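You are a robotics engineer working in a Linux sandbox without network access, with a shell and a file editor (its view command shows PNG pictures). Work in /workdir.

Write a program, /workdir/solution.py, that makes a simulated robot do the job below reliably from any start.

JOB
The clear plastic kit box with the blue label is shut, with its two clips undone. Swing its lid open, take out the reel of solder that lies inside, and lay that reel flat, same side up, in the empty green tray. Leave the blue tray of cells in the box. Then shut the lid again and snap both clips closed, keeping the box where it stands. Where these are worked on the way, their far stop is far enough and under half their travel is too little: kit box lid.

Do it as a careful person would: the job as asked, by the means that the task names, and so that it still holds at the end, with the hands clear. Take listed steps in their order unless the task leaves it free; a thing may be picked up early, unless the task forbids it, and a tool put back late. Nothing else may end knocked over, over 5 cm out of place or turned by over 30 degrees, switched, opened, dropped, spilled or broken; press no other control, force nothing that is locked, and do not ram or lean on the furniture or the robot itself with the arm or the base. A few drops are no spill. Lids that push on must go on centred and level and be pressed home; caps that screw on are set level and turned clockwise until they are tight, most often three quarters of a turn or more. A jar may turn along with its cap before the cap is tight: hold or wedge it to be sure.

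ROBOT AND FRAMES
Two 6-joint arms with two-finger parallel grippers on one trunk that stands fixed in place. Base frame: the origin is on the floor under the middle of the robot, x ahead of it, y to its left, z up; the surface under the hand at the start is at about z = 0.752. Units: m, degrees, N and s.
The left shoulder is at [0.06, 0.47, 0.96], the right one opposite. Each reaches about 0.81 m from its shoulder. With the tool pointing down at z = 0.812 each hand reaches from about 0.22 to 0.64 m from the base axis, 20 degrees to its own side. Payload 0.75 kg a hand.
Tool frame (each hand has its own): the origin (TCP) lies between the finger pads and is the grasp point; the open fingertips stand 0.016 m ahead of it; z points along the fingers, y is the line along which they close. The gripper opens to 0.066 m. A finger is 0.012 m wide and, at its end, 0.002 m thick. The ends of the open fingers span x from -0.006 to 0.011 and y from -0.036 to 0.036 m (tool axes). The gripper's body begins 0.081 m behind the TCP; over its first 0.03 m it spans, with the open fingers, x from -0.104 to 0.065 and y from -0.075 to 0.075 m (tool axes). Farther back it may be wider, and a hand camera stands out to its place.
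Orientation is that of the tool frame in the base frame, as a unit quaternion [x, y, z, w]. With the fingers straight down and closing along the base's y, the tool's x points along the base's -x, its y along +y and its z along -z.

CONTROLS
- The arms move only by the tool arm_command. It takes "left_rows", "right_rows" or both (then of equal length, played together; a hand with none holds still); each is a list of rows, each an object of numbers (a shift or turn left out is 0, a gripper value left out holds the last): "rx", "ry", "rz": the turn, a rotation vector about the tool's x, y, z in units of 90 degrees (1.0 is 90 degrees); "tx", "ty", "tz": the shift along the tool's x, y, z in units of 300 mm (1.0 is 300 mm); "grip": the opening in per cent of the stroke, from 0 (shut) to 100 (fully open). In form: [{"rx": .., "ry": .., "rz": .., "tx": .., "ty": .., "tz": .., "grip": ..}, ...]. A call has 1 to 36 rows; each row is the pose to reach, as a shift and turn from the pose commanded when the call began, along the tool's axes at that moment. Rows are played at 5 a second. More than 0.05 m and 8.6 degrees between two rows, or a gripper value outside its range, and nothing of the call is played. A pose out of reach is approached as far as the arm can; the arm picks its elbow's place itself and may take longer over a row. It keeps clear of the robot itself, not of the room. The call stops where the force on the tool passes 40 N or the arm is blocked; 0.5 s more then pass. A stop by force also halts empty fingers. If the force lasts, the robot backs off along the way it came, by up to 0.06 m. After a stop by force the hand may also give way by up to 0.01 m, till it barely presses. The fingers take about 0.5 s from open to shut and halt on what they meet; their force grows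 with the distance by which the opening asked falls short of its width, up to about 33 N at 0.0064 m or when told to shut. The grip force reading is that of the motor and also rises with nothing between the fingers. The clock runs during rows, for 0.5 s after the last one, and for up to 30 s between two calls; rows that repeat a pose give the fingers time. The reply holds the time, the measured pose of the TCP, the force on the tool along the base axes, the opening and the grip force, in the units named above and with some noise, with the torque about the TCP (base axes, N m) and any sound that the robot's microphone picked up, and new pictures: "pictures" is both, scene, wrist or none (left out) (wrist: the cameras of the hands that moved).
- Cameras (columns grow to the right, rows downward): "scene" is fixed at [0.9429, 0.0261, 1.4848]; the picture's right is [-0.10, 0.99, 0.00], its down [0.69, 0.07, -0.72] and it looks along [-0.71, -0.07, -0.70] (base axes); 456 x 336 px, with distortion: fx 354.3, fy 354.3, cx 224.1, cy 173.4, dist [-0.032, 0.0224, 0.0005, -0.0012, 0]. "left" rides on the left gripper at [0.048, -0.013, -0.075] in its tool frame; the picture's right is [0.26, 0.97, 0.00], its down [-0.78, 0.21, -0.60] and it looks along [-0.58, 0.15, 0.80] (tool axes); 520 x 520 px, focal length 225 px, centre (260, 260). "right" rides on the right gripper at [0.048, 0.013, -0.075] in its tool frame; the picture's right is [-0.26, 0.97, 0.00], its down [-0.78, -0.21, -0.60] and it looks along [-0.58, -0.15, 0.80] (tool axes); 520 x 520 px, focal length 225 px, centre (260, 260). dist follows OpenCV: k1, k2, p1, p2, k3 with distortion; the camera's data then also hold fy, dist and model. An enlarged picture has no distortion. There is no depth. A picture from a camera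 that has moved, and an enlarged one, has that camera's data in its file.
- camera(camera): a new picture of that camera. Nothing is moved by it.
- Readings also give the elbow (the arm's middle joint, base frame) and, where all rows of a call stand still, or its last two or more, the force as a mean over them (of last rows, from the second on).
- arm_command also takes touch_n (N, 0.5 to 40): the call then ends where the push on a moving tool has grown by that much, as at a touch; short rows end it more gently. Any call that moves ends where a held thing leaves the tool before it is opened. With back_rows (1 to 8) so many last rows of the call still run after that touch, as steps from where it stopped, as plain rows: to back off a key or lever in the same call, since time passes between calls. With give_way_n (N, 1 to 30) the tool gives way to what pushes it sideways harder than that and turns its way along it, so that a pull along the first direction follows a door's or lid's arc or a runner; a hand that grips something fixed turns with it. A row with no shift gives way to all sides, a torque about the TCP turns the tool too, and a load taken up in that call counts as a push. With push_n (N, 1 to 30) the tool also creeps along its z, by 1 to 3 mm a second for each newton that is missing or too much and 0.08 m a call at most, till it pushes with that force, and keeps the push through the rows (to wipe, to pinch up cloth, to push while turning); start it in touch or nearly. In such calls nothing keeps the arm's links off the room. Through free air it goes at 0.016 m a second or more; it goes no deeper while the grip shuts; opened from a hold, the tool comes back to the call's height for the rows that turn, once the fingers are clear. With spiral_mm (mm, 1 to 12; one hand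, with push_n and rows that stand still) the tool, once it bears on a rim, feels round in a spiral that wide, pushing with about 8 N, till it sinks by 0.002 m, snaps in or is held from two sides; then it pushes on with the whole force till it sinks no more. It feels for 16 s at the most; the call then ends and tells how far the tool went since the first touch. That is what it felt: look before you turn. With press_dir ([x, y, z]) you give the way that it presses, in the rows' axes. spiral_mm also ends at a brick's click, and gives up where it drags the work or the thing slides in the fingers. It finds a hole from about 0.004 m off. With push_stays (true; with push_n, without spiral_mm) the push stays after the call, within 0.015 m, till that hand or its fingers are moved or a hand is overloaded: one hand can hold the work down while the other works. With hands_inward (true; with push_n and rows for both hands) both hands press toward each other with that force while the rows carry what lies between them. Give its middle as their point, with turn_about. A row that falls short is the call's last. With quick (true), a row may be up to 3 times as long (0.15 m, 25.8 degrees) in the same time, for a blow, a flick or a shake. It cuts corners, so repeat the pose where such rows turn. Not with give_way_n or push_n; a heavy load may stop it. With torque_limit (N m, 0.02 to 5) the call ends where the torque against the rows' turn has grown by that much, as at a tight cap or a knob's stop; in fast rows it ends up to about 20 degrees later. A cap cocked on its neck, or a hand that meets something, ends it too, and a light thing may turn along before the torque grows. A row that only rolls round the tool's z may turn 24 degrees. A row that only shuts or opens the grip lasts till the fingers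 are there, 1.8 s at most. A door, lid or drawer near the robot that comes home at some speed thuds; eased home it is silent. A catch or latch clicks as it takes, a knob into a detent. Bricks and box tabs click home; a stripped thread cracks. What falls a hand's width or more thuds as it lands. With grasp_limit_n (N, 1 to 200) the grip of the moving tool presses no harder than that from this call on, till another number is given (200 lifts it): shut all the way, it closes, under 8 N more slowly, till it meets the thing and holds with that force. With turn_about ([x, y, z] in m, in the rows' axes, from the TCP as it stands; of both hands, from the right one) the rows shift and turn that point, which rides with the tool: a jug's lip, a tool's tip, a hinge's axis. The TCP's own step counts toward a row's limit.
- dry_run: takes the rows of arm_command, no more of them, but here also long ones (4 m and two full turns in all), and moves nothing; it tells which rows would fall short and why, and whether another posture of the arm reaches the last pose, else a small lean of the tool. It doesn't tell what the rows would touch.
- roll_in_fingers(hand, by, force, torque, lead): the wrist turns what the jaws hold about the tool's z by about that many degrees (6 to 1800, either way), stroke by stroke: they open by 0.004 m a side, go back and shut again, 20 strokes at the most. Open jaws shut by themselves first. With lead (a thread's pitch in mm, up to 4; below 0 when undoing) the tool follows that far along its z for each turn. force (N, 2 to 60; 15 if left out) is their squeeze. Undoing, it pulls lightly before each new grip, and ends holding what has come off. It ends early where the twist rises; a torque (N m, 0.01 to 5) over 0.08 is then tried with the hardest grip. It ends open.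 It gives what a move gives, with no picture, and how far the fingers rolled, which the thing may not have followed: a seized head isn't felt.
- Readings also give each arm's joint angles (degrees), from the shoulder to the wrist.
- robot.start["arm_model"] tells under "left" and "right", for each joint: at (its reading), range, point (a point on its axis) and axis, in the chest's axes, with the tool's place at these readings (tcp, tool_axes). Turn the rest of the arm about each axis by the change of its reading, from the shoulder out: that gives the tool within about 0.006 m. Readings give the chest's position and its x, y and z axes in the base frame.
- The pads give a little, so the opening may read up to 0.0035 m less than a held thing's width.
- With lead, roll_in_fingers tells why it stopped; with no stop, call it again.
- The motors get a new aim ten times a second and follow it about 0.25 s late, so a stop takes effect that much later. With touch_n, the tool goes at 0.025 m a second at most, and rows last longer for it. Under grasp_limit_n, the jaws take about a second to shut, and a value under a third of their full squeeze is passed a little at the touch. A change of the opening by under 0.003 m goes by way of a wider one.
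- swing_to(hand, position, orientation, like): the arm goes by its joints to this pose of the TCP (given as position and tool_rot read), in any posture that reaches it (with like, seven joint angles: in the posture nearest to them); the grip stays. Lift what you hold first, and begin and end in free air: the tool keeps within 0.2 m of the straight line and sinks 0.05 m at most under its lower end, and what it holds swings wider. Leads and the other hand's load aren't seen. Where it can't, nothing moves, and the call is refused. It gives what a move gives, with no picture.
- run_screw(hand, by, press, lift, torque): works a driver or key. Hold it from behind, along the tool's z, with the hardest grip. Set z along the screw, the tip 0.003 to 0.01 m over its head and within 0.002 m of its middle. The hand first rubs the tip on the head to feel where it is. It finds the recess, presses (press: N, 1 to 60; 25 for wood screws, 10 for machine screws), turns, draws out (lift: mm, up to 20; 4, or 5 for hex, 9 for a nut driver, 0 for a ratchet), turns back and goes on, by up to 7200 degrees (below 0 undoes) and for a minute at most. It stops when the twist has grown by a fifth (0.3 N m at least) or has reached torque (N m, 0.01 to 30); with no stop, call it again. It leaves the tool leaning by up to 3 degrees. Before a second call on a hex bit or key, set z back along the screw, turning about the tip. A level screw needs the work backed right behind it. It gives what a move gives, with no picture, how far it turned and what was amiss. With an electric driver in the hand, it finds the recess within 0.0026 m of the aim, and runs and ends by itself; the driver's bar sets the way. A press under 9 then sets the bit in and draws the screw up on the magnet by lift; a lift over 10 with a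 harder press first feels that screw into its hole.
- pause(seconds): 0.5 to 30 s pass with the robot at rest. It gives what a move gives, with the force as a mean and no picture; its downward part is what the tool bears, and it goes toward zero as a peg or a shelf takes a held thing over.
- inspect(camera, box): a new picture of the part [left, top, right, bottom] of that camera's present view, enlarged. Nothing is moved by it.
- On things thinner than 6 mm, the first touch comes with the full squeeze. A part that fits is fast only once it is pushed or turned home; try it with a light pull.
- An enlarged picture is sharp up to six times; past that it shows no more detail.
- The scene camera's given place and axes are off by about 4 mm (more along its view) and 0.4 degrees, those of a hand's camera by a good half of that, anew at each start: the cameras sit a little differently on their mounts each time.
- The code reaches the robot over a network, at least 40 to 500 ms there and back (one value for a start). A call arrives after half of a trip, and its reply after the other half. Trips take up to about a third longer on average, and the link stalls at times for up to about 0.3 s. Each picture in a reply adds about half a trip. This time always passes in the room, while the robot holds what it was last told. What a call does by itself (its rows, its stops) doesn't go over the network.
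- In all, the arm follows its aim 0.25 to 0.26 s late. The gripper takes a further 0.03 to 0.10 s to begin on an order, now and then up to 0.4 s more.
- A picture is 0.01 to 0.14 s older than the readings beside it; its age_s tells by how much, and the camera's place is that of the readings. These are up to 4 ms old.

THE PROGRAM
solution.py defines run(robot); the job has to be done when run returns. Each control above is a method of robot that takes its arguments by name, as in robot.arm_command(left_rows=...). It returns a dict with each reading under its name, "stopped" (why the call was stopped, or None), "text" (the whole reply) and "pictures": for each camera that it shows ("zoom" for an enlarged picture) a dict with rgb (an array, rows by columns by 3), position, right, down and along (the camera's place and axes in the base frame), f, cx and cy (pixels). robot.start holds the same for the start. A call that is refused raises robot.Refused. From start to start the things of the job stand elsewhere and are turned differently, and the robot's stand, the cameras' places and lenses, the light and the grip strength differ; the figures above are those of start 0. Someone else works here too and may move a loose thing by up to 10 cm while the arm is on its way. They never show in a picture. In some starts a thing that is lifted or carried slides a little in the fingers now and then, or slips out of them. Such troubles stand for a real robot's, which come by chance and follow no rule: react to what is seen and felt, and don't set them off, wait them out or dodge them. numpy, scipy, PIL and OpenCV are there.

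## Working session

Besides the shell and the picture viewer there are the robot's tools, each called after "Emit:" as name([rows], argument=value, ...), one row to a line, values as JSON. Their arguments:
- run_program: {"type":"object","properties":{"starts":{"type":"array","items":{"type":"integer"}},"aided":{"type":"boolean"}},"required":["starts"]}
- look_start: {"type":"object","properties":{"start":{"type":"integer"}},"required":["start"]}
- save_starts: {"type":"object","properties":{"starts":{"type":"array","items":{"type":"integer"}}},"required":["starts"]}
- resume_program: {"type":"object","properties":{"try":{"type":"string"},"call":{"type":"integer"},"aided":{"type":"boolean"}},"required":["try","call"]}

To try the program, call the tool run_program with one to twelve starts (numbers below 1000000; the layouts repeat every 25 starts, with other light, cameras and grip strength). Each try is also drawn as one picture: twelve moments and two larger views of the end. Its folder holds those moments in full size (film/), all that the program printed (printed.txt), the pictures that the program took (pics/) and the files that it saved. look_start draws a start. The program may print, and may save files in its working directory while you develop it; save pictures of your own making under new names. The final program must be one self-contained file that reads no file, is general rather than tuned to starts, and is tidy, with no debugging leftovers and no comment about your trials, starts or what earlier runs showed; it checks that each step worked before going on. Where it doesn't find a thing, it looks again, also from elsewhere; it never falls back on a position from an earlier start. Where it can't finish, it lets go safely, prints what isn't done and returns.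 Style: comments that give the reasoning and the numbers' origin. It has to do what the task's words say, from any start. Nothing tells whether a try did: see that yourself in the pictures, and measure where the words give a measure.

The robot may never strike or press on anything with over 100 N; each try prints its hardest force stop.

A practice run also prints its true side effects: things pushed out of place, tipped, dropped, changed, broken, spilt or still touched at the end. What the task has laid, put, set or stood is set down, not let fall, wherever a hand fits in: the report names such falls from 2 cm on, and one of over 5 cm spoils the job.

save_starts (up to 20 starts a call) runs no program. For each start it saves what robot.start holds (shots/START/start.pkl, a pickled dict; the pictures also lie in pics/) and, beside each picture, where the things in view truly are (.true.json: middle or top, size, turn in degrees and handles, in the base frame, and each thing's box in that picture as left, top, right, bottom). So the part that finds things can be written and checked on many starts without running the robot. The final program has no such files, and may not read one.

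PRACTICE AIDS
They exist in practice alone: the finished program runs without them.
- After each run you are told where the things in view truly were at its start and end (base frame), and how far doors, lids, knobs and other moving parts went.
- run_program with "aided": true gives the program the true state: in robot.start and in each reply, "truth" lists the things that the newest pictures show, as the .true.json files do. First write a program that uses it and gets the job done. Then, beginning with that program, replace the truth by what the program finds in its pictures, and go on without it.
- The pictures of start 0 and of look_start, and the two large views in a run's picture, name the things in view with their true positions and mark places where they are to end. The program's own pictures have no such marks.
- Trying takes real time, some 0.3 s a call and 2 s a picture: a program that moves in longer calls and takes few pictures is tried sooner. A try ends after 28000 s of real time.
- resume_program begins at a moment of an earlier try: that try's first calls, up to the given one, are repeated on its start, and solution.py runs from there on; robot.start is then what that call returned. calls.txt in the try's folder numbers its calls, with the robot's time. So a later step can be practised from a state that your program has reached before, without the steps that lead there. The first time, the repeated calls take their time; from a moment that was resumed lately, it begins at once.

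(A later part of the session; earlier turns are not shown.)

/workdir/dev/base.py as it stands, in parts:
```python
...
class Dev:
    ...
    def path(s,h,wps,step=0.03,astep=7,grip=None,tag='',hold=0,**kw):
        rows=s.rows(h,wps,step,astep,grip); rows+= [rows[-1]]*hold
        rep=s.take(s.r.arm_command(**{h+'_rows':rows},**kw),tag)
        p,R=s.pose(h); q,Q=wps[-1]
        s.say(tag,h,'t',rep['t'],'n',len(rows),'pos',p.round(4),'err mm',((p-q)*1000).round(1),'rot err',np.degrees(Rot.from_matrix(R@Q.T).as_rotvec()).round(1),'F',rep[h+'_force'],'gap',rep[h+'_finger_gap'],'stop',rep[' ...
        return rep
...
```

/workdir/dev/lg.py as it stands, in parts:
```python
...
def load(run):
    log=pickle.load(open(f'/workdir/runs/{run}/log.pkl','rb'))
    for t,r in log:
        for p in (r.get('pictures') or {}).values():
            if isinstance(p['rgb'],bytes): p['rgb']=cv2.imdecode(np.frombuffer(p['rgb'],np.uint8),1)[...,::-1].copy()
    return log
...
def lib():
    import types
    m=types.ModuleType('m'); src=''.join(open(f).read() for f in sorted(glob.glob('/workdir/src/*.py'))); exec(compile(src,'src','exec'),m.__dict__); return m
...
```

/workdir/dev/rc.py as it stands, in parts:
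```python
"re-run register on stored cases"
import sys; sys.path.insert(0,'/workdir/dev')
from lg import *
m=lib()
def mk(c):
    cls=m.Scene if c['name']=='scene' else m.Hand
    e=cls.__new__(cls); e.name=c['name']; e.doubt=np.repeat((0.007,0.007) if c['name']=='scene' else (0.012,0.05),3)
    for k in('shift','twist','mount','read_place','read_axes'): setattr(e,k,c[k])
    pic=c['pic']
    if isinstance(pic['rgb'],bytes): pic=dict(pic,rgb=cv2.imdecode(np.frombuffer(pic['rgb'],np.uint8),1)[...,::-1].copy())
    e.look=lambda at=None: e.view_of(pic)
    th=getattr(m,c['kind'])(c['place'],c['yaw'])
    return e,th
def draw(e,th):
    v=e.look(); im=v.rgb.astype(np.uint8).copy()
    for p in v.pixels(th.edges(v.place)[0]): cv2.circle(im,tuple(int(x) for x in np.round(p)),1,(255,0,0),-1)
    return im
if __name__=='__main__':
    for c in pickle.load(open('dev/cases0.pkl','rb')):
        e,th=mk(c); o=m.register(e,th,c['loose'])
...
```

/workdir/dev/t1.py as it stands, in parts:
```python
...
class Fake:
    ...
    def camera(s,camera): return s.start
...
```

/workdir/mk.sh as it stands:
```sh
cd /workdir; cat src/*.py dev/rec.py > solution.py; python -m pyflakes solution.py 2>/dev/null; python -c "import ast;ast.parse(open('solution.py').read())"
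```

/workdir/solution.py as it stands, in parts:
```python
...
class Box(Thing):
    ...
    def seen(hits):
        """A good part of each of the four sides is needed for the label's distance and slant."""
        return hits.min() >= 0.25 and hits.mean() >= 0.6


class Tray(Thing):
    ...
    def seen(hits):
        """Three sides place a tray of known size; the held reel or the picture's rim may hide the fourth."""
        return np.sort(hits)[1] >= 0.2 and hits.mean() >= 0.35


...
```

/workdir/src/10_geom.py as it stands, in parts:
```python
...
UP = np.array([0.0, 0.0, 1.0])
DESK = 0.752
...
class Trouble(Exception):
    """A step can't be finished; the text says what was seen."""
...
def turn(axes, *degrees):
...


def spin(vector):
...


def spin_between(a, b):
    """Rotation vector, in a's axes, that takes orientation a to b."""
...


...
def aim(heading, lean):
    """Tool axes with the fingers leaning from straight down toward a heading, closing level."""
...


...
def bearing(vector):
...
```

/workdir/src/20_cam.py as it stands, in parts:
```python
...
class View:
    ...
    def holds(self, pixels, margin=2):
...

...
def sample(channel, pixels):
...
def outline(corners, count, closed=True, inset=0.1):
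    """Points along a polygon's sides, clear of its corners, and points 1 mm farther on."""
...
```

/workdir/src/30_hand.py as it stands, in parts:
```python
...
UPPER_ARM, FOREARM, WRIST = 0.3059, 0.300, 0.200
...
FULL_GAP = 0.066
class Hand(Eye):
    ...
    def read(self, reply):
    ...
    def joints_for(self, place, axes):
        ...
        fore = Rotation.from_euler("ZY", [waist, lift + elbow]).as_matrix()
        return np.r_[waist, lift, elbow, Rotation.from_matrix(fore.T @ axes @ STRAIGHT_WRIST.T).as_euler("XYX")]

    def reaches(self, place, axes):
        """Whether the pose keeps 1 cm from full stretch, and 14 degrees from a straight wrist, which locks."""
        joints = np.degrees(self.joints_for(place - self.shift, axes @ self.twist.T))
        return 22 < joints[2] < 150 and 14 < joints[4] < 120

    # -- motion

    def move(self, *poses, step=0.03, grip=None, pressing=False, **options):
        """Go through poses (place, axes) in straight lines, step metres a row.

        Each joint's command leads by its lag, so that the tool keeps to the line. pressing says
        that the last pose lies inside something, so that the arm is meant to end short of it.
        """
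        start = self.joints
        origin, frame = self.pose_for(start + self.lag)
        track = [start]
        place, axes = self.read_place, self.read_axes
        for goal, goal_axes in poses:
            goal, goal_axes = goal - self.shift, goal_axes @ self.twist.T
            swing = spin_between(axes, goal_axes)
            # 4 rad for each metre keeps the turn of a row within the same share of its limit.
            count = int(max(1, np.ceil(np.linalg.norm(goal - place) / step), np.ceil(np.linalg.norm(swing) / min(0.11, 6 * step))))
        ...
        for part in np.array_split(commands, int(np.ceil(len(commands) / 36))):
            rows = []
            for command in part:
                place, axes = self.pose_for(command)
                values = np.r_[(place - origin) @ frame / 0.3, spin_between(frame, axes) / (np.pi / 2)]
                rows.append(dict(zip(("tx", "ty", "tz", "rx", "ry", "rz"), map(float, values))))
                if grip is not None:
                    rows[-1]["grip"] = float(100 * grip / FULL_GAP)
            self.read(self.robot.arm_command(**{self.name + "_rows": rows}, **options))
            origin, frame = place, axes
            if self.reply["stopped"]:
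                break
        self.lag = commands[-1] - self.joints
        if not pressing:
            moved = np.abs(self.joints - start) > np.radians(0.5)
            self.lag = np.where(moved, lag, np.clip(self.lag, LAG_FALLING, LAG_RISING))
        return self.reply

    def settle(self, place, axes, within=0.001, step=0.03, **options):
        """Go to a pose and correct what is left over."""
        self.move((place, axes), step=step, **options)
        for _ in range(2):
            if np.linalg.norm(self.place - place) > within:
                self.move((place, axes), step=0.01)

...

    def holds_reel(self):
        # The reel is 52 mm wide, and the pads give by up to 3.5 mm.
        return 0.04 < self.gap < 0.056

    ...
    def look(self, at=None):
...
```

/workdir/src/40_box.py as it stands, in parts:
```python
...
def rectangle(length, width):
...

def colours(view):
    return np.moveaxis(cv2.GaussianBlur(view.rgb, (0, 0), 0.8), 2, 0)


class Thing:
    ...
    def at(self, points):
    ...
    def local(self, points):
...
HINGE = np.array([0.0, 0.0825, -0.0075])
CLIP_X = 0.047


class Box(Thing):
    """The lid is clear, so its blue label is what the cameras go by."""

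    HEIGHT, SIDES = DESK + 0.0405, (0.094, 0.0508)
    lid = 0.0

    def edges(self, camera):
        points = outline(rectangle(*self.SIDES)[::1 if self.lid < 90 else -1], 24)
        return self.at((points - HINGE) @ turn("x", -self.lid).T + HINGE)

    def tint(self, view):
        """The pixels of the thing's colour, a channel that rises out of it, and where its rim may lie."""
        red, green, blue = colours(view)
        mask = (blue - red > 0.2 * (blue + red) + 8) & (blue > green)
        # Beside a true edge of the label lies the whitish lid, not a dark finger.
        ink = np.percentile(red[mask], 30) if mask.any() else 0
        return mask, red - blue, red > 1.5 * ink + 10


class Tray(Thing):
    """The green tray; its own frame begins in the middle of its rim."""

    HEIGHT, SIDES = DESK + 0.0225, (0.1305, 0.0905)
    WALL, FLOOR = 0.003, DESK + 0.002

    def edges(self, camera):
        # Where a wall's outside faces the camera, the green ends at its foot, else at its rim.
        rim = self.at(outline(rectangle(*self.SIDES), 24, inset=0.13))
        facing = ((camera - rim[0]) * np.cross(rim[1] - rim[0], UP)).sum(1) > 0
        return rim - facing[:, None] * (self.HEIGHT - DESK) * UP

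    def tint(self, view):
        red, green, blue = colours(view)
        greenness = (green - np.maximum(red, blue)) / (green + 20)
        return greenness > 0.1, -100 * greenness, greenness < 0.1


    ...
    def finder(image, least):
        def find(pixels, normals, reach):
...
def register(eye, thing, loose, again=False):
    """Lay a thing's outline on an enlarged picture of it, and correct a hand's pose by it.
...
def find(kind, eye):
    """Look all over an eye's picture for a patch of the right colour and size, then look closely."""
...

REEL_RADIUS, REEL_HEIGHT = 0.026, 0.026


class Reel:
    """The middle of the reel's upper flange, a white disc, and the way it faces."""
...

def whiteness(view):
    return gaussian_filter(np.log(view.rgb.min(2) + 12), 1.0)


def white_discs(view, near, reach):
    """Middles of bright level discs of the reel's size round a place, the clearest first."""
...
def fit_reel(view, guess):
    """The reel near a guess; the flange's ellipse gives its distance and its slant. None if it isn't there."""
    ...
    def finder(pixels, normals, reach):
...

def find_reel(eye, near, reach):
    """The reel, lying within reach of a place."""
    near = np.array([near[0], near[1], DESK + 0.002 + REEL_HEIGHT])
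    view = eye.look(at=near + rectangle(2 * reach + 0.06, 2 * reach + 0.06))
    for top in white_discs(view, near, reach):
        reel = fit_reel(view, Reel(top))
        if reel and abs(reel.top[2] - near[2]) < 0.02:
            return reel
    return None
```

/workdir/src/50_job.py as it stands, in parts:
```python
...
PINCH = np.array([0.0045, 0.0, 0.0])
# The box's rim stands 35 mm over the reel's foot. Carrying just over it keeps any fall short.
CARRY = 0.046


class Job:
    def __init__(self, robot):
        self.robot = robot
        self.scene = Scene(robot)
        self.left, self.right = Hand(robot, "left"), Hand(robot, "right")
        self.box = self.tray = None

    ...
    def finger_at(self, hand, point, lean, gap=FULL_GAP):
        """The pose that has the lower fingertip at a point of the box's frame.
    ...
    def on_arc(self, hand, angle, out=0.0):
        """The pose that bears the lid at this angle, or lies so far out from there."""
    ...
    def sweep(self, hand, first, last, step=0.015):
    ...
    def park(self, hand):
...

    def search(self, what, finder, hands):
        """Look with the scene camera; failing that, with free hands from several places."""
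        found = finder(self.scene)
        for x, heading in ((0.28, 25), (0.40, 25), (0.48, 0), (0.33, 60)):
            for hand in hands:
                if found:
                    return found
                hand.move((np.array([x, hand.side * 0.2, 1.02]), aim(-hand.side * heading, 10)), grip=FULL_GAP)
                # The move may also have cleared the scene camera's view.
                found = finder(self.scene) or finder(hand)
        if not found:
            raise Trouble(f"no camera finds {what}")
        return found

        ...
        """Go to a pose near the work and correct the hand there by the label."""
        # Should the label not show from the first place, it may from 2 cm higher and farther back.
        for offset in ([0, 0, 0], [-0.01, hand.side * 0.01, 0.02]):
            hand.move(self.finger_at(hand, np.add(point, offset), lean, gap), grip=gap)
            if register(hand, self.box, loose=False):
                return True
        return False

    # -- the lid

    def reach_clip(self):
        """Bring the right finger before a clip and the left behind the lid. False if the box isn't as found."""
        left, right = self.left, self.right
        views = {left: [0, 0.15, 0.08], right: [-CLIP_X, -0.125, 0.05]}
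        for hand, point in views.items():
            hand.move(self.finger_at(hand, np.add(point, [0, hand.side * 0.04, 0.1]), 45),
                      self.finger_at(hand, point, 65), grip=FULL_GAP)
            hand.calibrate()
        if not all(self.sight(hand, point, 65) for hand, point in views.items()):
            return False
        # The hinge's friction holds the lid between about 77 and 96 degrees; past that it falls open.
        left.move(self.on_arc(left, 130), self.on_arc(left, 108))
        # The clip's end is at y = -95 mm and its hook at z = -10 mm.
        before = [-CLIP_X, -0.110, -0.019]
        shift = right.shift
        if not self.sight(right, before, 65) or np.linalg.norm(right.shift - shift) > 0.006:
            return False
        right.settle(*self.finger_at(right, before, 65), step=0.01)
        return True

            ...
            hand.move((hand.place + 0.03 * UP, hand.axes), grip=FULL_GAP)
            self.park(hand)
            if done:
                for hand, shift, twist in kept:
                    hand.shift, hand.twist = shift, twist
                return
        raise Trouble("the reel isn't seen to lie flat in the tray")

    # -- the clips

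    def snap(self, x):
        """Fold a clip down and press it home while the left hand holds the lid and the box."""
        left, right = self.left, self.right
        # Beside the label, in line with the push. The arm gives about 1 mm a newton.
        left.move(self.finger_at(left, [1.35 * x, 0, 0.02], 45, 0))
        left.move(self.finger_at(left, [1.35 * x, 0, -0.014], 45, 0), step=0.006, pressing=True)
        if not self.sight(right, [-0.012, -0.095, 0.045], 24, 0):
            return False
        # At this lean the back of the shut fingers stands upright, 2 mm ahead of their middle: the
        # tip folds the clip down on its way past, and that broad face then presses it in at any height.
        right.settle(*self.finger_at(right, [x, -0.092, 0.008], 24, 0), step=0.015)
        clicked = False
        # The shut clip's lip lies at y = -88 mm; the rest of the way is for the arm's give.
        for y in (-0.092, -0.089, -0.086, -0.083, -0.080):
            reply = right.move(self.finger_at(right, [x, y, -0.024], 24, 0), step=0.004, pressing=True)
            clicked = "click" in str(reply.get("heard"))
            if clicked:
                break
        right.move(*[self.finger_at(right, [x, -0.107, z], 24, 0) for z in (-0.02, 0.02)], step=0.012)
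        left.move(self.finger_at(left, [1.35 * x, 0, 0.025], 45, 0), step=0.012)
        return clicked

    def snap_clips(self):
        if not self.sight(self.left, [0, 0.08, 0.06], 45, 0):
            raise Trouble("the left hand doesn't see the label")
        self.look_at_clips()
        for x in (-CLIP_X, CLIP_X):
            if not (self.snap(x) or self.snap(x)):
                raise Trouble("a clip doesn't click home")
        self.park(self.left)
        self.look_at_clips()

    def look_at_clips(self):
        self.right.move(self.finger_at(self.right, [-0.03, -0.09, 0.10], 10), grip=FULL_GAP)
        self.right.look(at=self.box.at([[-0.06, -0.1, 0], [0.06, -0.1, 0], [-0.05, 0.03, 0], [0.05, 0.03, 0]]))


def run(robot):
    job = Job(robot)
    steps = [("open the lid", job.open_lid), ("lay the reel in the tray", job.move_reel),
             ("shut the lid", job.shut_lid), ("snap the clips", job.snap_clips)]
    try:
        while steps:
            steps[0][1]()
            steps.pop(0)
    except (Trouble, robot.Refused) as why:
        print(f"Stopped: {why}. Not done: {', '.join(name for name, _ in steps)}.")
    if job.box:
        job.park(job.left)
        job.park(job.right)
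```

```bash
cd /workdir; python - <<'E'
def sub(f,a,b):
    s=open(f).read(); assert s.count(a)==1,(f,a,s.count(a)); open(f,'w').write(s.replace(a,b))
def between(f,a,b,new):
    s=open(f).read(); i=s.index(a); j=s.index(b,i) if b else len(s); open(f,'w').write(s[:i]+new+s[j:])
B='src/40_box.py'; H='src/30_hand.py'; J='src/50_job.py'
sub(B,"""        mask = (blue - red > 0.2 * (blue + red) + 8) & (blue > green)
""","""        # The label's blueness is 0.4 from above and half that at a glance; the lid's stays under 0.05.
        blueness = (blue - red) / (blue + red + 40)
        mask = (blueness > np.clip(0.45 * np.percentile(blueness, 99), 0.1, 0.2)) & (blue > green)
""")
sub(B,"""    lid = 0.0

    def edges(self, camera):
        points = outline(rectangle(*self.SIDES)[::1 if self.lid < 90 else -1], 24)
        return self.at((points - HINGE) @ turn("x", -self.lid).T + HINGE)
""","""
    def edges(self, camera):
        return self.at(outline(rectangle(*self.SIDES), 24))
""")
between(H,'    def reaches(','    # -- motion','''    def ease(self, place, axes):
        """Degrees to spare before the elbow is nearly stretched or the wrist so straight that it locks."""
        joints = np.degrees(self.joints_for(place - self.shift, axes @ self.twist.T))
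        return min(joints[2] - 25, 150 - joints[2], joints[4] - 12, 120 - joints[4])

''')
between(H,'    def move(','        start = self.joints','''    def move(self, *poses, step=0.03, grip=None, pressing=False):
        """Go through poses (place, axes) in straight lines, step metres a row.

        pressing says that the last pose lies inside something, so that the arm is meant to end short of it.
        """
        held = self.holds_reel()
        # With the arm far out, the joints' friction alone can read as 40 N; such a stop is no obstacle.
        for _ in range(4):
            self.play(poses, step, grip, pressing)
            if not self.reply["stopped"] or pressing or (held and not self.holds_reel()):
                return self.reply
            poses = poses[int(np.argmin([np.linalg.norm(place - self.place) for place, _ in poses])):]
            step = min(step, 0.01)
        raise Trouble(f"the {self.name} arm is blocked")

    def play(self, poses, step, grip, pressing):
        """Send the rows of a move. Each joint's command leads by its lag, so that the tool keeps to the line."""
''')
sub(H,'''rows}, **options))
            origin, frame = place, axes
            if self.reply["stopped"]:
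                break
''','''rows}))
            origin, frame = place, axes
            if self.reply["stopped"]:
                # A stop makes the measured pose the commanded one.
                self.lag = np.zeros(6)
                return
''')
sub(H,'''LAG_RISING))
        return self.reply
''','''LAG_RISING))
''')
between(H,'    def settle(','    def holds_reel','''    def settle(self, place, axes, step=0.03):
        """Go to a pose, and correct what is left over unless that is too little to move the joints."""
        self.move((place, axes), step=step)
        for _ in range(2):
            if np.linalg.norm(self.place - place) > 0.002:
                self.move((place, axes), step=0.01)

    def set_gap(self, gap):
        self.read(self.robot.arm_command(**{self.name + "_rows": [{"grip": float(100 * gap / FULL_GAP)}]}))

''')
between(B,'def find_reel(',None,'''def find_reel(eye, near, reach, box):
    """The reel, lying within reach of a place."""
    near = np.array([near[0], near[1], REEL_TOP])
    view = eye.look(at=near + rectangle(2 * reach + 0.06, 2 * reach + 0.06))
    for top in white_discs(view, near, reach):
        # What shows through the open lid lay there before.
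        x, y, _ = box.local(top)
        reel = None if abs(x) < BOX_SIDES[0] / 2 and 0 < y - HINGE[1] < BOX_SIDES[1] else fit_reel(view, Reel(top))
        # A disc of another size seems to lie at another height.
        if reel and abs(reel.top[2] - REEL_TOP) < 0.015:
            return reel
    return None
''')
sub(B,"REEL_RADIUS, REEL_HEIGHT = 0.026, 0.026\n","REEL_RADIUS = 0.026\n# The reel is 26 mm high, and both the box and the tray have floors of 1 to 2 mm.\nREEL_TOP = DESK + 0.0275\n")
sub(B,"    WALL, FLOOR = 0.003, DESK + 0.002\n","")
sub(B,"CLIP_X = 0.047\n","BOX_SIDES = (0.188, 0.166)\nCLIP_X = 0.047\n")
sub(B,"[:3]]","[:4]]")
sub(B,'''def whiteness(view):
    return gaussian_filter(np.log(view.rgb.min(2) + 12), 1.0)


''','')
sub(B,'''def colours(view):''','''def whiteness(view):
    return gaussian_filter(np.log(view.rgb.min(2) + 12), 1.0)


def colours(view):''')
sub(B,'''class Tray(Thing):''','''    def whiter(self, eye, spots, beside):
        """For each row of spots in the box's frame, whether they are clearly whiter than those beside them.

        Plastic reflects at least half as much again as the desk or its mat. None if any is out of the picture.
        """
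        points = self.at([spots, beside])
        view = eye.look(at=points.reshape(-1, 3))
        pixels = view.pixels(points)
        if not view.holds(pixels).all():
            return None
        inside, outside = sample(whiteness(view), pixels)
        return np.median(inside - outside, axis=1) > 0.3

    def lies_open(self, eye):
        """Whether the milky lid shows behind the hinge, by its two sides and its far edge."""
        def rim(margin):
            x, y = BOX_SIDES[0] / 2 + margin, HINGE[1] + BOX_SIDES[1] + margin
            # The halves of the sides next to the hinge could also be those of an upright lid, seen aslant.
            sides = [np.linspace([side * x, 0.17, -0.012], [side * x, 0.23, -0.012], 9) for side in (-1, 1)]
            return sides + [np.linspace([-0.03, y, -0.012], [0.03, y, -0.012], 9)]

        whiter = self.whiter(eye, rim(-0.015), rim(0.02))
        return whiter is not None and whiter.all()

    def undone_clips(self, eye):
        """The x of each clip that stands out over the desk. None if that can't be seen."""
        # An undone clip is 20 mm wide and reaches to y = -95 mm, a shut one to -88 mm.
        clips = np.array([-CLIP_X, CLIP_X])
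        spots = [[[x + along, -0.092, -0.002] for along in (-0.005, -0.002, 0.002, 0.005)] for x in clips]
        beside = [[[x + along, -0.092, -0.002] for along in (-0.024, -0.02, 0.02, 0.024)] for x in clips]
        whiter = self.whiter(eye, spots, beside)
        return None if whiter is None else clips[whiter]


class Tray(Thing):''')
s=open(B).read().replace("ink + 10\n\n\n    def whiter","ink + 10\n\n    def whiter"); open(B,'w').write(s)

between(J,'    def search(','    # -- the lid','''    def search(self, finder, hands):
        """Look with the scene camera; failing that, with free hands from several places."""
        found = finder(self.scene)
        for x, heading in ((0.28, 25), (0.40, 25), (0.48, 0), (0.33, 60)):
            for hand in hands:
                if found:
                    return found
                hand.move((np.array([x, hand.side * 0.2, 1.02]), aim(-hand.side * heading, 10)), grip=FULL_GAP)
                # The move may also have cleared the scene camera's view.
                found = finder(self.scene) or finder(hand)
        return found

    def locate(self, kind, hands):
        thing = self.search(lambda eye: find(kind, eye), hands)
        if not thing:
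            raise Trouble(f"no camera finds the {kind.__name__.lower()}")
        return thing

    def sight(self, hand, point, lean, gap=FULL_GAP, again=False):
        """Go to a pose near the work and correct the hand there by the label."""
        # Should the label not show from the first place, it may from 2 cm higher and farther back.
        for offset in ([0, 0, 0], [-0.01, hand.side * 0.01, 0.02]):
            hand.move(self.finger_at(hand, np.add(point, offset), lean, gap), grip=gap)
            if register(hand, self.box, loose=False, again=again):
                return True
        return False

''')
between(J,'        left.move(self.on_arc(left, 130)','    # -- the clips','''        left.move(self.on_arc(left, 135), self.on_arc(left, 116))
        # The clip's end is at y = -95 mm and its hook at z = -10 mm.
        before = [-CLIP_X, -0.110, -0.019]
        if not self.sight(right, before, 65, again=True):
            return False
        right.settle(*self.finger_at(right, before, 65), step=0.01)
        return True

    def swing_open(self):
        """Lift the lid past its balance with the right finger, and let it down on the left one."""
        left, right = self.left, self.right
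        right.move(self.on_arc(right, -4), self.on_arc(right, 4), step=0.006)
        self.sweep(right, 4, 102)
        # The finger leaves outward: drawn straight back, it would wedge on the skirt and take the lid along.
        right.move(self.on_arc(right, 106, out=0.004), self.on_arc(right, 108, out=0.014), step=0.003)
        right.move(self.on_arc(right, 100, out=0.03), self.on_arc(right, 70, out=0.04))
        self.park(right)
        self.sweep(left, 116, 178)
        self.sweep(left, 178, 189, step=0.005)
        left.move(self.on_arc(left, 187, out=0.04), step=0.008)
        left.move(self.finger_at(left, [0, 0.30, 0.07], 55))
        self.park(left)

    def open_lid(self):
        left, right = self.left, self.right
        for _ in range(4):
            self.box = self.locate(Box, (left, right))
            if not self.reach_clip():
                for hand in (right, left):
                    hand.move((hand.place + [0, hand.side * 0.03, 0.06], hand.axes))
                    self.park(hand)
                continue
            self.swing_open()
            if self.search(self.box.lies_open, [left]):
                return
        raise Trouble("the lid isn't seen to lie open")

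    def shut_lid(self):
        left, right = self.left, self.right
        for _ in range(3):
            left.move(self.finger_at(left, [0, 0.30, 0.07], 55), self.on_arc(left, 187, out=0.04))
            left.move(self.on_arc(left, 189), step=0.008)
            right.move(self.on_arc(right, 70))
            self.sweep(left, 189, 73)
            left.move(self.on_arc(left, 110, out=0.02))
            self.sweep(right, 70, 6)
            right.move(self.on_arc(right, -4), step=0.002)
            right.move(self.finger_at(right, [-CLIP_X, -0.11, -0.019], 65), step=0.01)
            # The label fits only where the lid lies shut.
            if self.sight(right, [-CLIP_X, -0.125, 0.05], 65):
                return
            self.park(right)
            self.park(left)
        raise Trouble("the lid isn't seen to lie shut")

    # -- the reel

    def carrier(self):
        """The hand nearest to the tray, and the lean that takes it there with the elbow still bent by 45 degrees."""
        distance, hand = min(((np.linalg.norm((self.tray.place - h.shoulder)[:2]), h)
                              for h in (self.left, self.right)), key=lambda pair: pair[0])
        spare = (distance - (UPPER_ARM + FOREARM) * np.cos(np.radians(45 / 2))) / WRIST
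        # Past 40 degrees the hand's camera would come down on the box's rim.
        return hand, float(np.clip(np.degrees(np.arcsin(np.clip(spare, 0, 1))), 22, 40))

    def finger_room(self, top, axes):
        """How far the open fingers keep from the walls of the box and the tray; 1 cm is plenty."""
        fingers = top + 0.04 * np.outer([-1, 1], axes[:, 1])
        room = 0.01
        for thing, sides in ((self.box, BOX_SIDES), (self.tray, Tray.SIDES)):
            past = (np.abs(thing.local(fingers)[:, :2]) - np.array(sides) / 2).max(1)
            inside = (np.abs(thing.local(top)[:2]) < np.array(sides) / 2).all()
            room = min(room, (-past if inside else past).min() - 0.003)
        return room

    def grip_pose(self, hand, top, lean, other_end=None):
        """The pose for a reel at this place; None if it is out of reach.

        The heading is chosen for the arm's ease, also on the way to the other end of the carry, and for
        the fingers' room. A degree of ease is worth a millimetre of room, and 30 degrees of turning.
        """
        def merit(heading):
            axes = aim(heading, lean)
            place = top - axes @ PINCH
            poses, turning = [(place, axes), (place - 0.11 * axes[:, 2], axes)], 0
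            if other_end:
                swing = spin_between(axes, other_end[1])
                poses += [(place + (other_end[0] - place) * share + CARRY * UP, axes @ spin(swing * share))
                          for share in (0, 0.2, 0.4, 0.6, 0.8)]
                turning = np.degrees(np.linalg.norm(swing))
            ease = min(hand.ease(*pose) for pose in poses)
            return (min(ease, 15) + 0.1 * min(ease, 30) + 1000 * self.finger_room(top, axes) - turning / 30
                    if ease > 0 else -np.inf)

        heading = max(-hand.side * np.arange(-60, 121, 5), key=merit)
        axes = aim(heading, lean)
        return (top - axes @ PINCH, axes) if np.isfinite(merit(heading)) else None

    def set_down_pose(self, hand, lean, other_end=None):
        # Should the reach need it, a reel let down on its edge from up to 12 degrees settles flat.
        for more in (0, 4, 8, 12):
            pose = self.grip_pose(hand, np.r_[self.tray.place[:2], REEL_TOP], lean + more, other_end)
            if pose:
                return pose
        return None

    def survey(self, hand, lean):
        """Correct the empty hand by the tray, in nearly the posture that will set the reel down."""
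        for back in (0.09, 0.14):
            pose = self.set_down_pose(hand, lean)
            if not pose:
                raise Trouble("the tray stands out of reach")
            hand.move((pose[0] - back * pose[1][:, 2], pose[1]), grip=FULL_GAP)
            tray = register(hand, self.tray, loose=True)
            if tray:
                self.tray = tray
                return True
        return False

    def look_for_reel(self, hand, lean, near):
        pose = self.grip_pose(hand, np.r_[near[:2], REEL_TOP], lean, (hand.place, hand.axes))
        if pose:
            hand.move((pose[0] - 0.13 * pose[1][:, 2], pose[1]), grip=FULL_GAP)
        reel = find_reel(hand, near, 0.07, self.box)
        if not reel:
            self.park(hand)
            reel = self.search(lambda eye: find_reel(eye, near, 0.2, self.box), (hand, self.other(hand)))
        if not reel:
            raise Trouble("no camera finds the reel lying flat")
        return reel

    def pick(self, hand, reel, lean):
        """Close in on the reel by looks from ever nearer, grip it and lift it. False if it isn't held."""
        goal = self.set_down_pose(hand, lean)
        for back in (0.10, 0.04, 0.04, 0.04):
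            pose = self.grip_pose(hand, reel.top, lean, goal)
            if not pose:
                raise Trouble("the reel lies out of reach")
            axes = pose[1]
            hand.move((pose[0] - back * axes[:, 2], axes), grip=FULL_GAP)
            was, reel = reel, find_reel(hand, reel.top, 0.04, self.box)
            if not reel:
                return False
            if back < 0.1 and np.linalg.norm(reel.top - was.top) < 0.008:
                break
        place = reel.top - axes @ PINCH
        hand.settle(place, axes, step=0.008)
        hand.set_gap(0.0)
        self.source = (place, axes)
        if hand.holds_reel():
            hand.move((place + CARRY * UP, axes), step=0.01)
        return hand.holds_reel()

    def lay(self, hand, lean):
        """Carry the reel to the tray and set it down there. False if it was lost or had to be put back."""
        for _ in range(5):
            pose = self.set_down_pose(hand, lean, (hand.place - CARRY * UP, hand.axes))
            if not pose:
                break
            place, axes = pose
            # From 45 mm short of the tray's middle, the reel leaves three of its sides in view.
            hand.move((place + CARRY * UP - 0.045 * turn("z", bearing(axes[:, 2]))[:, 0], axes), step=0.02)
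            if not hand.holds_reel():
                return False
            tray = register(hand, self.tray, loose=True, again=True)
            if not tray:
                self.tray = self.locate(Tray, [self.other(hand)])
                continue
            moved, self.tray = tray.place - self.tray.place, tray
            if np.linalg.norm(moved) < 0.015:
                # The tray's rim is 12 mm lower than the box's.
                hand.settle(place + moved + (CARRY - 0.01) * UP, axes, step=0.01)
                return self.release(hand, place + moved, axes)
        hand.move((self.source[0] + CARRY * UP, self.source[1]), step=0.02)
        self.release(hand, *self.source)
        return False

    def release(self, hand, place, axes):
        # Aiming 3 mm too deep makes sure that the reel rests before the fingers open, by 5 mm a side.
        hand.move((place - 0.003 * UP, axes), step=0.005)
        held = hand.holds_reel()
        hand.set_gap(0.061)
        hand.move((place + 0.04 * UP, axes), step=0.01)
        return held

    def lies_in_tray(self, hand):
        hand.move((self.tray.place - 0.11 * hand.axes[:, 2], hand.axes), grip=FULL_GAP)
        self.tray = register(hand, self.tray, loose=True, again=True) or self.tray
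        reel = find_reel(hand, self.tray.place, 0.05, self.box)
        # On the rim, the reel would lie 20 mm too high or some 20 degrees aslant.
        return (reel is not None and reel.tilt < 10 and abs(reel.top[2] - REEL_TOP) < 0.008
                and np.all(np.abs(self.tray.local(reel.top)[:2]) < np.array(Tray.SIDES) / 2 - REEL_RADIUS + 0.003))

    def other(self, hand):
        return self.right if hand is self.left else self.left

    def move_reel(self):
        # The hands' errors depend on their posture, so those found at the lid are kept for the lid.
        kept = [(hand, hand.shift, hand.twist) for hand in (self.left, self.right)]
        near = self.box.place
        for _ in range(6):
            self.tray = self.locate(Tray, (self.left, self.right))
            hand, lean = self.carrier()
            done = False
            if self.survey(hand, lean):
                reel = self.look_for_reel(hand, lean, near)
                done = self.pick(hand, reel, lean) and self.lay(hand, lean) and self.lies_in_tray(hand)
                near = hand.place
            hand.move((hand.place + 0.03 * UP, hand.axes), grip=FULL_GAP)
            self.park(hand)
            if done:
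                for hand, shift, twist in kept:
                    hand.shift, hand.twist = shift, twist
                return
        raise Trouble("the reel isn't seen to lie flat in the tray")

''')
between(J,'    def snap(self','def run(robot)','''    def snap(self, x):
        """Fold a clip down and press it home while the left hand holds the lid and the box."""
        left, right = self.left, self.right
        # Beside the label, in line with the push. The arm gives about 1 mm a newton.
        left.move(self.finger_at(left, [1.35 * x, 0, 0.02], 45, 0))
        left.move(self.finger_at(left, [1.35 * x, 0, -0.014], 45, 0), step=0.006, pressing=True)
        if self.sight(right, [-0.012, -0.095, 0.045], SNAP_LEAN, 0):
            right.settle(*self.finger_at(right, [x, -0.092, 0.008], SNAP_LEAN, 0), step=0.015)
            # The shut clip's lip lies at y = -88 mm; the rest of the way is for the arm's give.
            for y in (-0.092, -0.089, -0.086, -0.083, -0.080):
                reply = right.move(self.finger_at(right, [x, y, -0.021], SNAP_LEAN, 0), step=0.004, pressing=True)
                if "click" in str(reply.get("heard")):
                    break
            right.move(*[self.finger_at(right, [x, -0.107, z], SNAP_LEAN, 0) for z in (-0.02, 0.02)], step=0.012)
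        left.move(self.finger_at(left, [1.35 * x, 0, 0.025], 45, 0), step=0.012)

    def undone_clips(self):
        """Look straight down along the box's front."""
        for y in (-0.078, -0.07):
            if self.sight(self.right, [-0.02, y, 0.075], 0):
                undone = self.box.undone_clips(self.right)
                if undone is not None:
                    return undone
        raise Trouble("the clips can't be seen")

    def snap_clips(self):
        undone = [-CLIP_X, CLIP_X]
        for _ in range(4):
            if not self.sight(self.left, [0, 0.08, 0.06], 45, 0):
                raise Trouble("the left hand doesn't see the label")
            for x in undone:
                self.snap(x)
            self.park(self.left)
            undone = self.undone_clips()
            self.park(self.right)
            if len(undone) == 0:
                return
        raise Trouble("a clip isn't seen to stay shut")


''')
sub(J,"CARRY = 0.046\n","""CARRY = 0.046
# The fingers taper by 23 degrees. At this lean their back overhangs a little: the tip folds a
# clip down on its way past, and the back then presses on its lip, however deep the tip has gone.
SNAP_LEAN = 30
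""")
sub(J,'''self.box = self.tray = None''','''self.box = self.tray = self.source = None''')
sub(J,'''        # The hinge's friction holds the lid between about 77 and 96 degrees; past that it falls open.
''','''        # The hinge's friction holds the lid between about 77 and 96 degrees; past that it falls open.
''')
E
cat > dev/rec.py <<'E'

# ======== development wrapper
import pickle, traceback, sys
def note(*a):
    print(*[np.round(x,4) if isinstance(x,(np.ndarray,float)) else x for x in a],file=open('notes.txt','a'))
class Rec:
    def __init__(s,robot):
        s._r=robot; s.start=robot.start; s.Refused=robot.Refused; s.log=[('start',robot.start)]; s.truth={}; s.tag=''; s.n=0; s._t(robot.start); s.cases=[]; s.stops=0
    def _t(s,rep):
        for t in (rep.get('truth') or []): s.truth[t['name']]=t
    def __getattr__(s,name):
        f=getattr(s._r,name)
        def g(**kw):
            rep=f(**kw); s._t(rep); s.n+=1
            fr=sys._getframe(1); names=[]
            while fr and fr.f_code.co_name not in('run','_run'):
                if fr.f_code.co_name not in('g','play','<lambda>'): names.append(fr.f_code.co_name)
                fr=fr.f_back
            tag=s.tag or '/'.join(names[::-1])
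            rep=dict(rep); rep['_call']=(s.n,name,kw); s.log.append((tag,rep))
            if name=='arm_command':
                for h in('left','right'):
                    if h+'_rows' in kw: note('  #%d'%s.n,tag,h[0],'t',rep['t'],'n',len(kw[h+'_rows']),rep[h+'_position'],'F',rep[h+'_force'],'gap',rep[h+'_finger_gap'],'q',np.round(rep[h+'_joint angles']).astype(int)[[3,4,5,6]],[t.get('now') for t in (rep.get('truth') or []) if 'kit box ' in t['name']])
                if rep['stopped'] or rep.get('heard'): note('!',s.n,tag[-30:],rep.get('heard') or '',(rep['stopped'] or '')[:90])
            return rep
        return g
    def state(s,msg=''):
        s.camera(camera='scene'); T=s.truth; G=lambda n,k:T.get(n,{}).get(k)
        note(msg,'lid',G('kit box lid','now'),[T[k]['now'] for k in sorted(T) if 'clip' in k],'box',G('clear kit box','centre')[:2],G('clear kit box','yaw'),'reel',G('reel of solder','centre'),G('reel of solder','tilt'))
def fmt(x):
    if isinstance(x,Thing): return '%s %s %.1f'%(type(x).__name__,x.place[:2].round(4),x.yaw)
    if isinstance(x,Reel): return 'Reel %s tilt %.1f'%(x.top.round(4),x.tilt)
    if isinstance(x,Hand): return '%s[%s %s]'%(x.name[0],(x.shift*1000).round(1),np.degrees(spin_between(np.eye(3),x.twist)).round(1))
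    if isinstance(x,Eye): return 'scene'
    return str(x) if isinstance(x,(bool,np.bool_,type(None),np.ndarray)) else ''
def spy(f,state=False):
    def g(*a,**k):
        eye=[x for x in a if isinstance(x,Eye)]
        pre=dict(shift=eye[0].shift,twist=eye[0].twist,mount=eye[0].mount,name=eye[0].name) if eye else {}
        out=f(*a,**k)
        if eye and f.__name__ in('register','find_reel','whiter'):
            plain=lambda x: (type(x).__name__,x.place,x.yaw) if isinstance(x,Thing) else None if isinstance(x,Eye) else x
            _R[0].cases.append(dict(pre,f=f.__name__,n=_R[0].n,args=[plain(x) for x in a],kw=k,read_place=eye[0].read_place,read_axes=eye[0].read_axes,out=fmt(out)))
        note('>',_R[0].n,f.__name__,*[fmt(x) if f.__name__=='register' else x.name for x in eye],'->',fmt(out))
        if state and _R[0].truth: _R[0].state('   T')
        return out
    return g
_R=[]
for _n in('register','find_reel'): globals()[_n]=spy(globals()[_n])
Box.whiter=spy(Box.whiter)
for _n in('open_lid','shut_lid','pick','lay','snap'): setattr(Job,_n,spy(getattr(Job,_n),True))
Job.lies_in_tray=spy(Job.lies_in_tray)
_run=run
def run(robot):
    r=Rec(robot); _R[:]=[r]
    try: _run(r)
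    except Exception:
        note(traceback.format_exc()); raise
    finally:
        def pack(rep):
            rep=dict(rep); rep['pictures']={c:dict(p,rgb=cv2.imencode('.jpg',np.ascontiguousarray(np.asarray(p['rgb'],np.uint8)[...,::-1]),[1,98,cv2.IMWRITE_JPEG_SAMPLING_FACTOR,cv2.IMWRITE_JPEG_SAMPLING_FACTOR_444])[1].tobytes()) for c,p in (rep.get('pictures') or {}).items()}
            return rep
        pickle.dump([(t,pack(x)) for t,x in r.log],open('log.pkl','wb')); pickle.dump(r.cases,open('cases.pkl','wb'))
E
cat > dev/nt.sh <<'E'
for d in /workdir/runs/$1*; do echo "== $(basename $d) $(cat $d/printed.txt | head -3)"; grep -v '^  #' $d/notes.txt | grep -E "${2:-.}" | sed 's/  */ /g' | cut -c1-${3:-140}; done
E
sh mk.sh; python dev/rc.py | head -13
cat > dev/plan.py <<'E'
import sys; sys.path.insert(0,'/workdir/dev')
from lg import *
import time
m=lib(); L=pickle.load(open('dev/lay.pkl','rb'))
class R: pass
for i,(b,t,yaw,_,_) in enumerate(L):
    r=R(); r.start=pickle.load(open(f'shots/{i}/start.pkl','rb')); j=m.Job(r)
    j.box=m.Box(b,0); j.tray=m.Tray(t,yaw); h,lean=j.carrier(); t0=time.time()
    p=j.set_down_pose(h,lean); top=np.r_[b[0]+0.035,b[1]-0.0085,m.REEL_TOP]
    g=j.grip_pose(h,top,lean,p); p2=j.set_down_pose(h,lean,g)
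    q=lambda p:np.degrees(h.joints_for(*p))[2:].round().astype(int)
    print(i,h.name[0],round(lean),'hd',round(m.bearing(g[1][:,2])),round(m.bearing(p[1][:,2])),round(m.bearing(p2[1][:,2])),q(g),q(p2),'room',round(1000*j.finger_room(p2[0]+p2[1]@m.PINCH,p2[1])),round(time.time()-t0,1))
E
python dev/plan.py
```

```text
013_start3 2 scene Box True [ 0.3722 -0.0333  0.7925] [0. 0. 0.] [0. 0. 0.]
013_start3 9 left Box True [ 0.3721 -0.0333  0.7925] [-3.7  3.6 -7.6] [-1.5  0.5  0.3]
013_start3 12 right Box True [ 0.3721 -0.0333  0.7925] [-8.4 15.1 -4.9] [0.7 3.1 0.1]
013_start3 16 right Box False [ 0.3721 -0.0333  0.7925] [-9.7 15.8 -2.2] [0.3 3.2 0.1]
013_start3 29 right Box False None [-8.4 15.1 -4.9] [0.7 3.1 0.1]
013_start3 51 scene Box False None [0. 0. 0.] [0. 0. 0.]
013_start3 64 scene Box False None [0. 0. 0.] [0. 0. 0.]
013_start8 2 scene Box False None [0. 0. 0.] [0. 0. 0.]
013_start8 3 scene Box True [ 0.3251 -0.1135  0.7925] [0. 0. 0.] [0. 0. 0.]
013_start8 10 left Box True [ 0.3251 -0.1136  0.7925] [  9.8 -25.1   5.4] [ 2.7 -0.4 -0.8]
013_start8 13 right Box True [ 0.3251 -0.1136  0.7925] [  6.8 -15.8   3. ] [-1.7  2.1 -2.2]
013_start8 17 right Box False [ 0.3251 -0.1136  0.7925] [  7.1 -15.6   5.2] [-1.9  1.7 -2.2]
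013_start8 20 right Box True [ 0.3251 -0.1136  0.7925] [  7.5 -15.4   4.7] [-2.   1.7 -2.2]
0 r 30 hd 20 45 40 [ 74 -38  35  73] [43 -4 37  8] room 10 0.1
1 l 36 hd -80 -30 -35 [100 -68  28 107] [ 42 -15  33  24] room 10 0.1
2 l 34 hd -90 -55 -50 [ 68 -41  36  74] [ 41 -17  37  29] room 5 0.1
3 r 40 hd 85 50 50 [ 84  65  29 -99] [ 37  18  31 -27] room 6 0.1
4 l 22 hd 5 -25 5 [ 87  31  41 -86] [ 46  17  51 -45] room 10 0.1
5 r 30 hd 10 40 30 [ 83 -43  36  86] [ 42 -12  40  22] room 10 0.1
6 r 40 hd 95 45 45 [  90   68   33 -108] [ 36  13  30 -18] room 4 0.1
7 r 40 hd 85 50 50 [ 84  65  29 -98] [ 39  17  29 -24] room 10 0.1
8 r 32 hd 105 60 60 [  91   50   39 -104] [ 40  18  40 -32] room 4 0.1
9 l 36 hd -15 -30 -25 [ 68  46  36 -80] [ 41  19  35 -30] room 10 0.1
10 l 40 hd -20 -30 -30 [ 73  57  31 -87] [ 38  19  31 -29] room 4 0.1
11 l 22 hd -110 -60 -70 [ 86 -31  43  89] [ 55 -20  48  54] room 10 0.1
12 l 40 hd -80 -45 -45 [ 64 -50  31  76] [ 38 -16  30  23] room 10 0.1
13 r 28 hd 15 35 20 [ 67 -29  36  57] [ 41 -11  42  23] room 10 0.1
14 r 33 hd 10 40 25 [ 97 -57  30  99] [ 41 -14  37  24] room 10 0.1
15 r 30 hd 10 40 25 [ 76 -40  36  77] [ 41 -14  40  27] room 10 0.1
16 l 31 hd -100 -55 -55 [ 72 -39  39  78] [ 41 -14  40  26] room 10 0.1
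17 l 22 hd -105 -50 -50 [ 88 -32  40  85] [ 40 -11  50  29] room 6 0.1
18 l 40 hd -20 -35 -35 [ 80  61  32 -97] [ 31   8  32 -11] room 10 0.1
19 r 22 hd 80 75 80 [ 61  16  42 -41] [ 65  24  46 -64] room 10 0.1
20 l 40 hd -95 -40 -40 [ 98 -72  34 118] [ 39 -16  30  24] room 3 0.1
21 l 40 hd -15 -35 -35 [ 77  59  37 -98] [ 36   7  29 -10] room 2 0.1
22 l 39 hd -95 -50 -50 [ 79 -59  32  94] [ 41 -20  31  31] room 10 0.1
23 l 40 hd -20 -30 -30 [ 73  57  31 -87] [ 33  16  33 -23] room 9 0.1
24 r 22 hd -5 35 5 [ 79 -28  43  78] [ 43 -15  51  41] room 10 0.1
```

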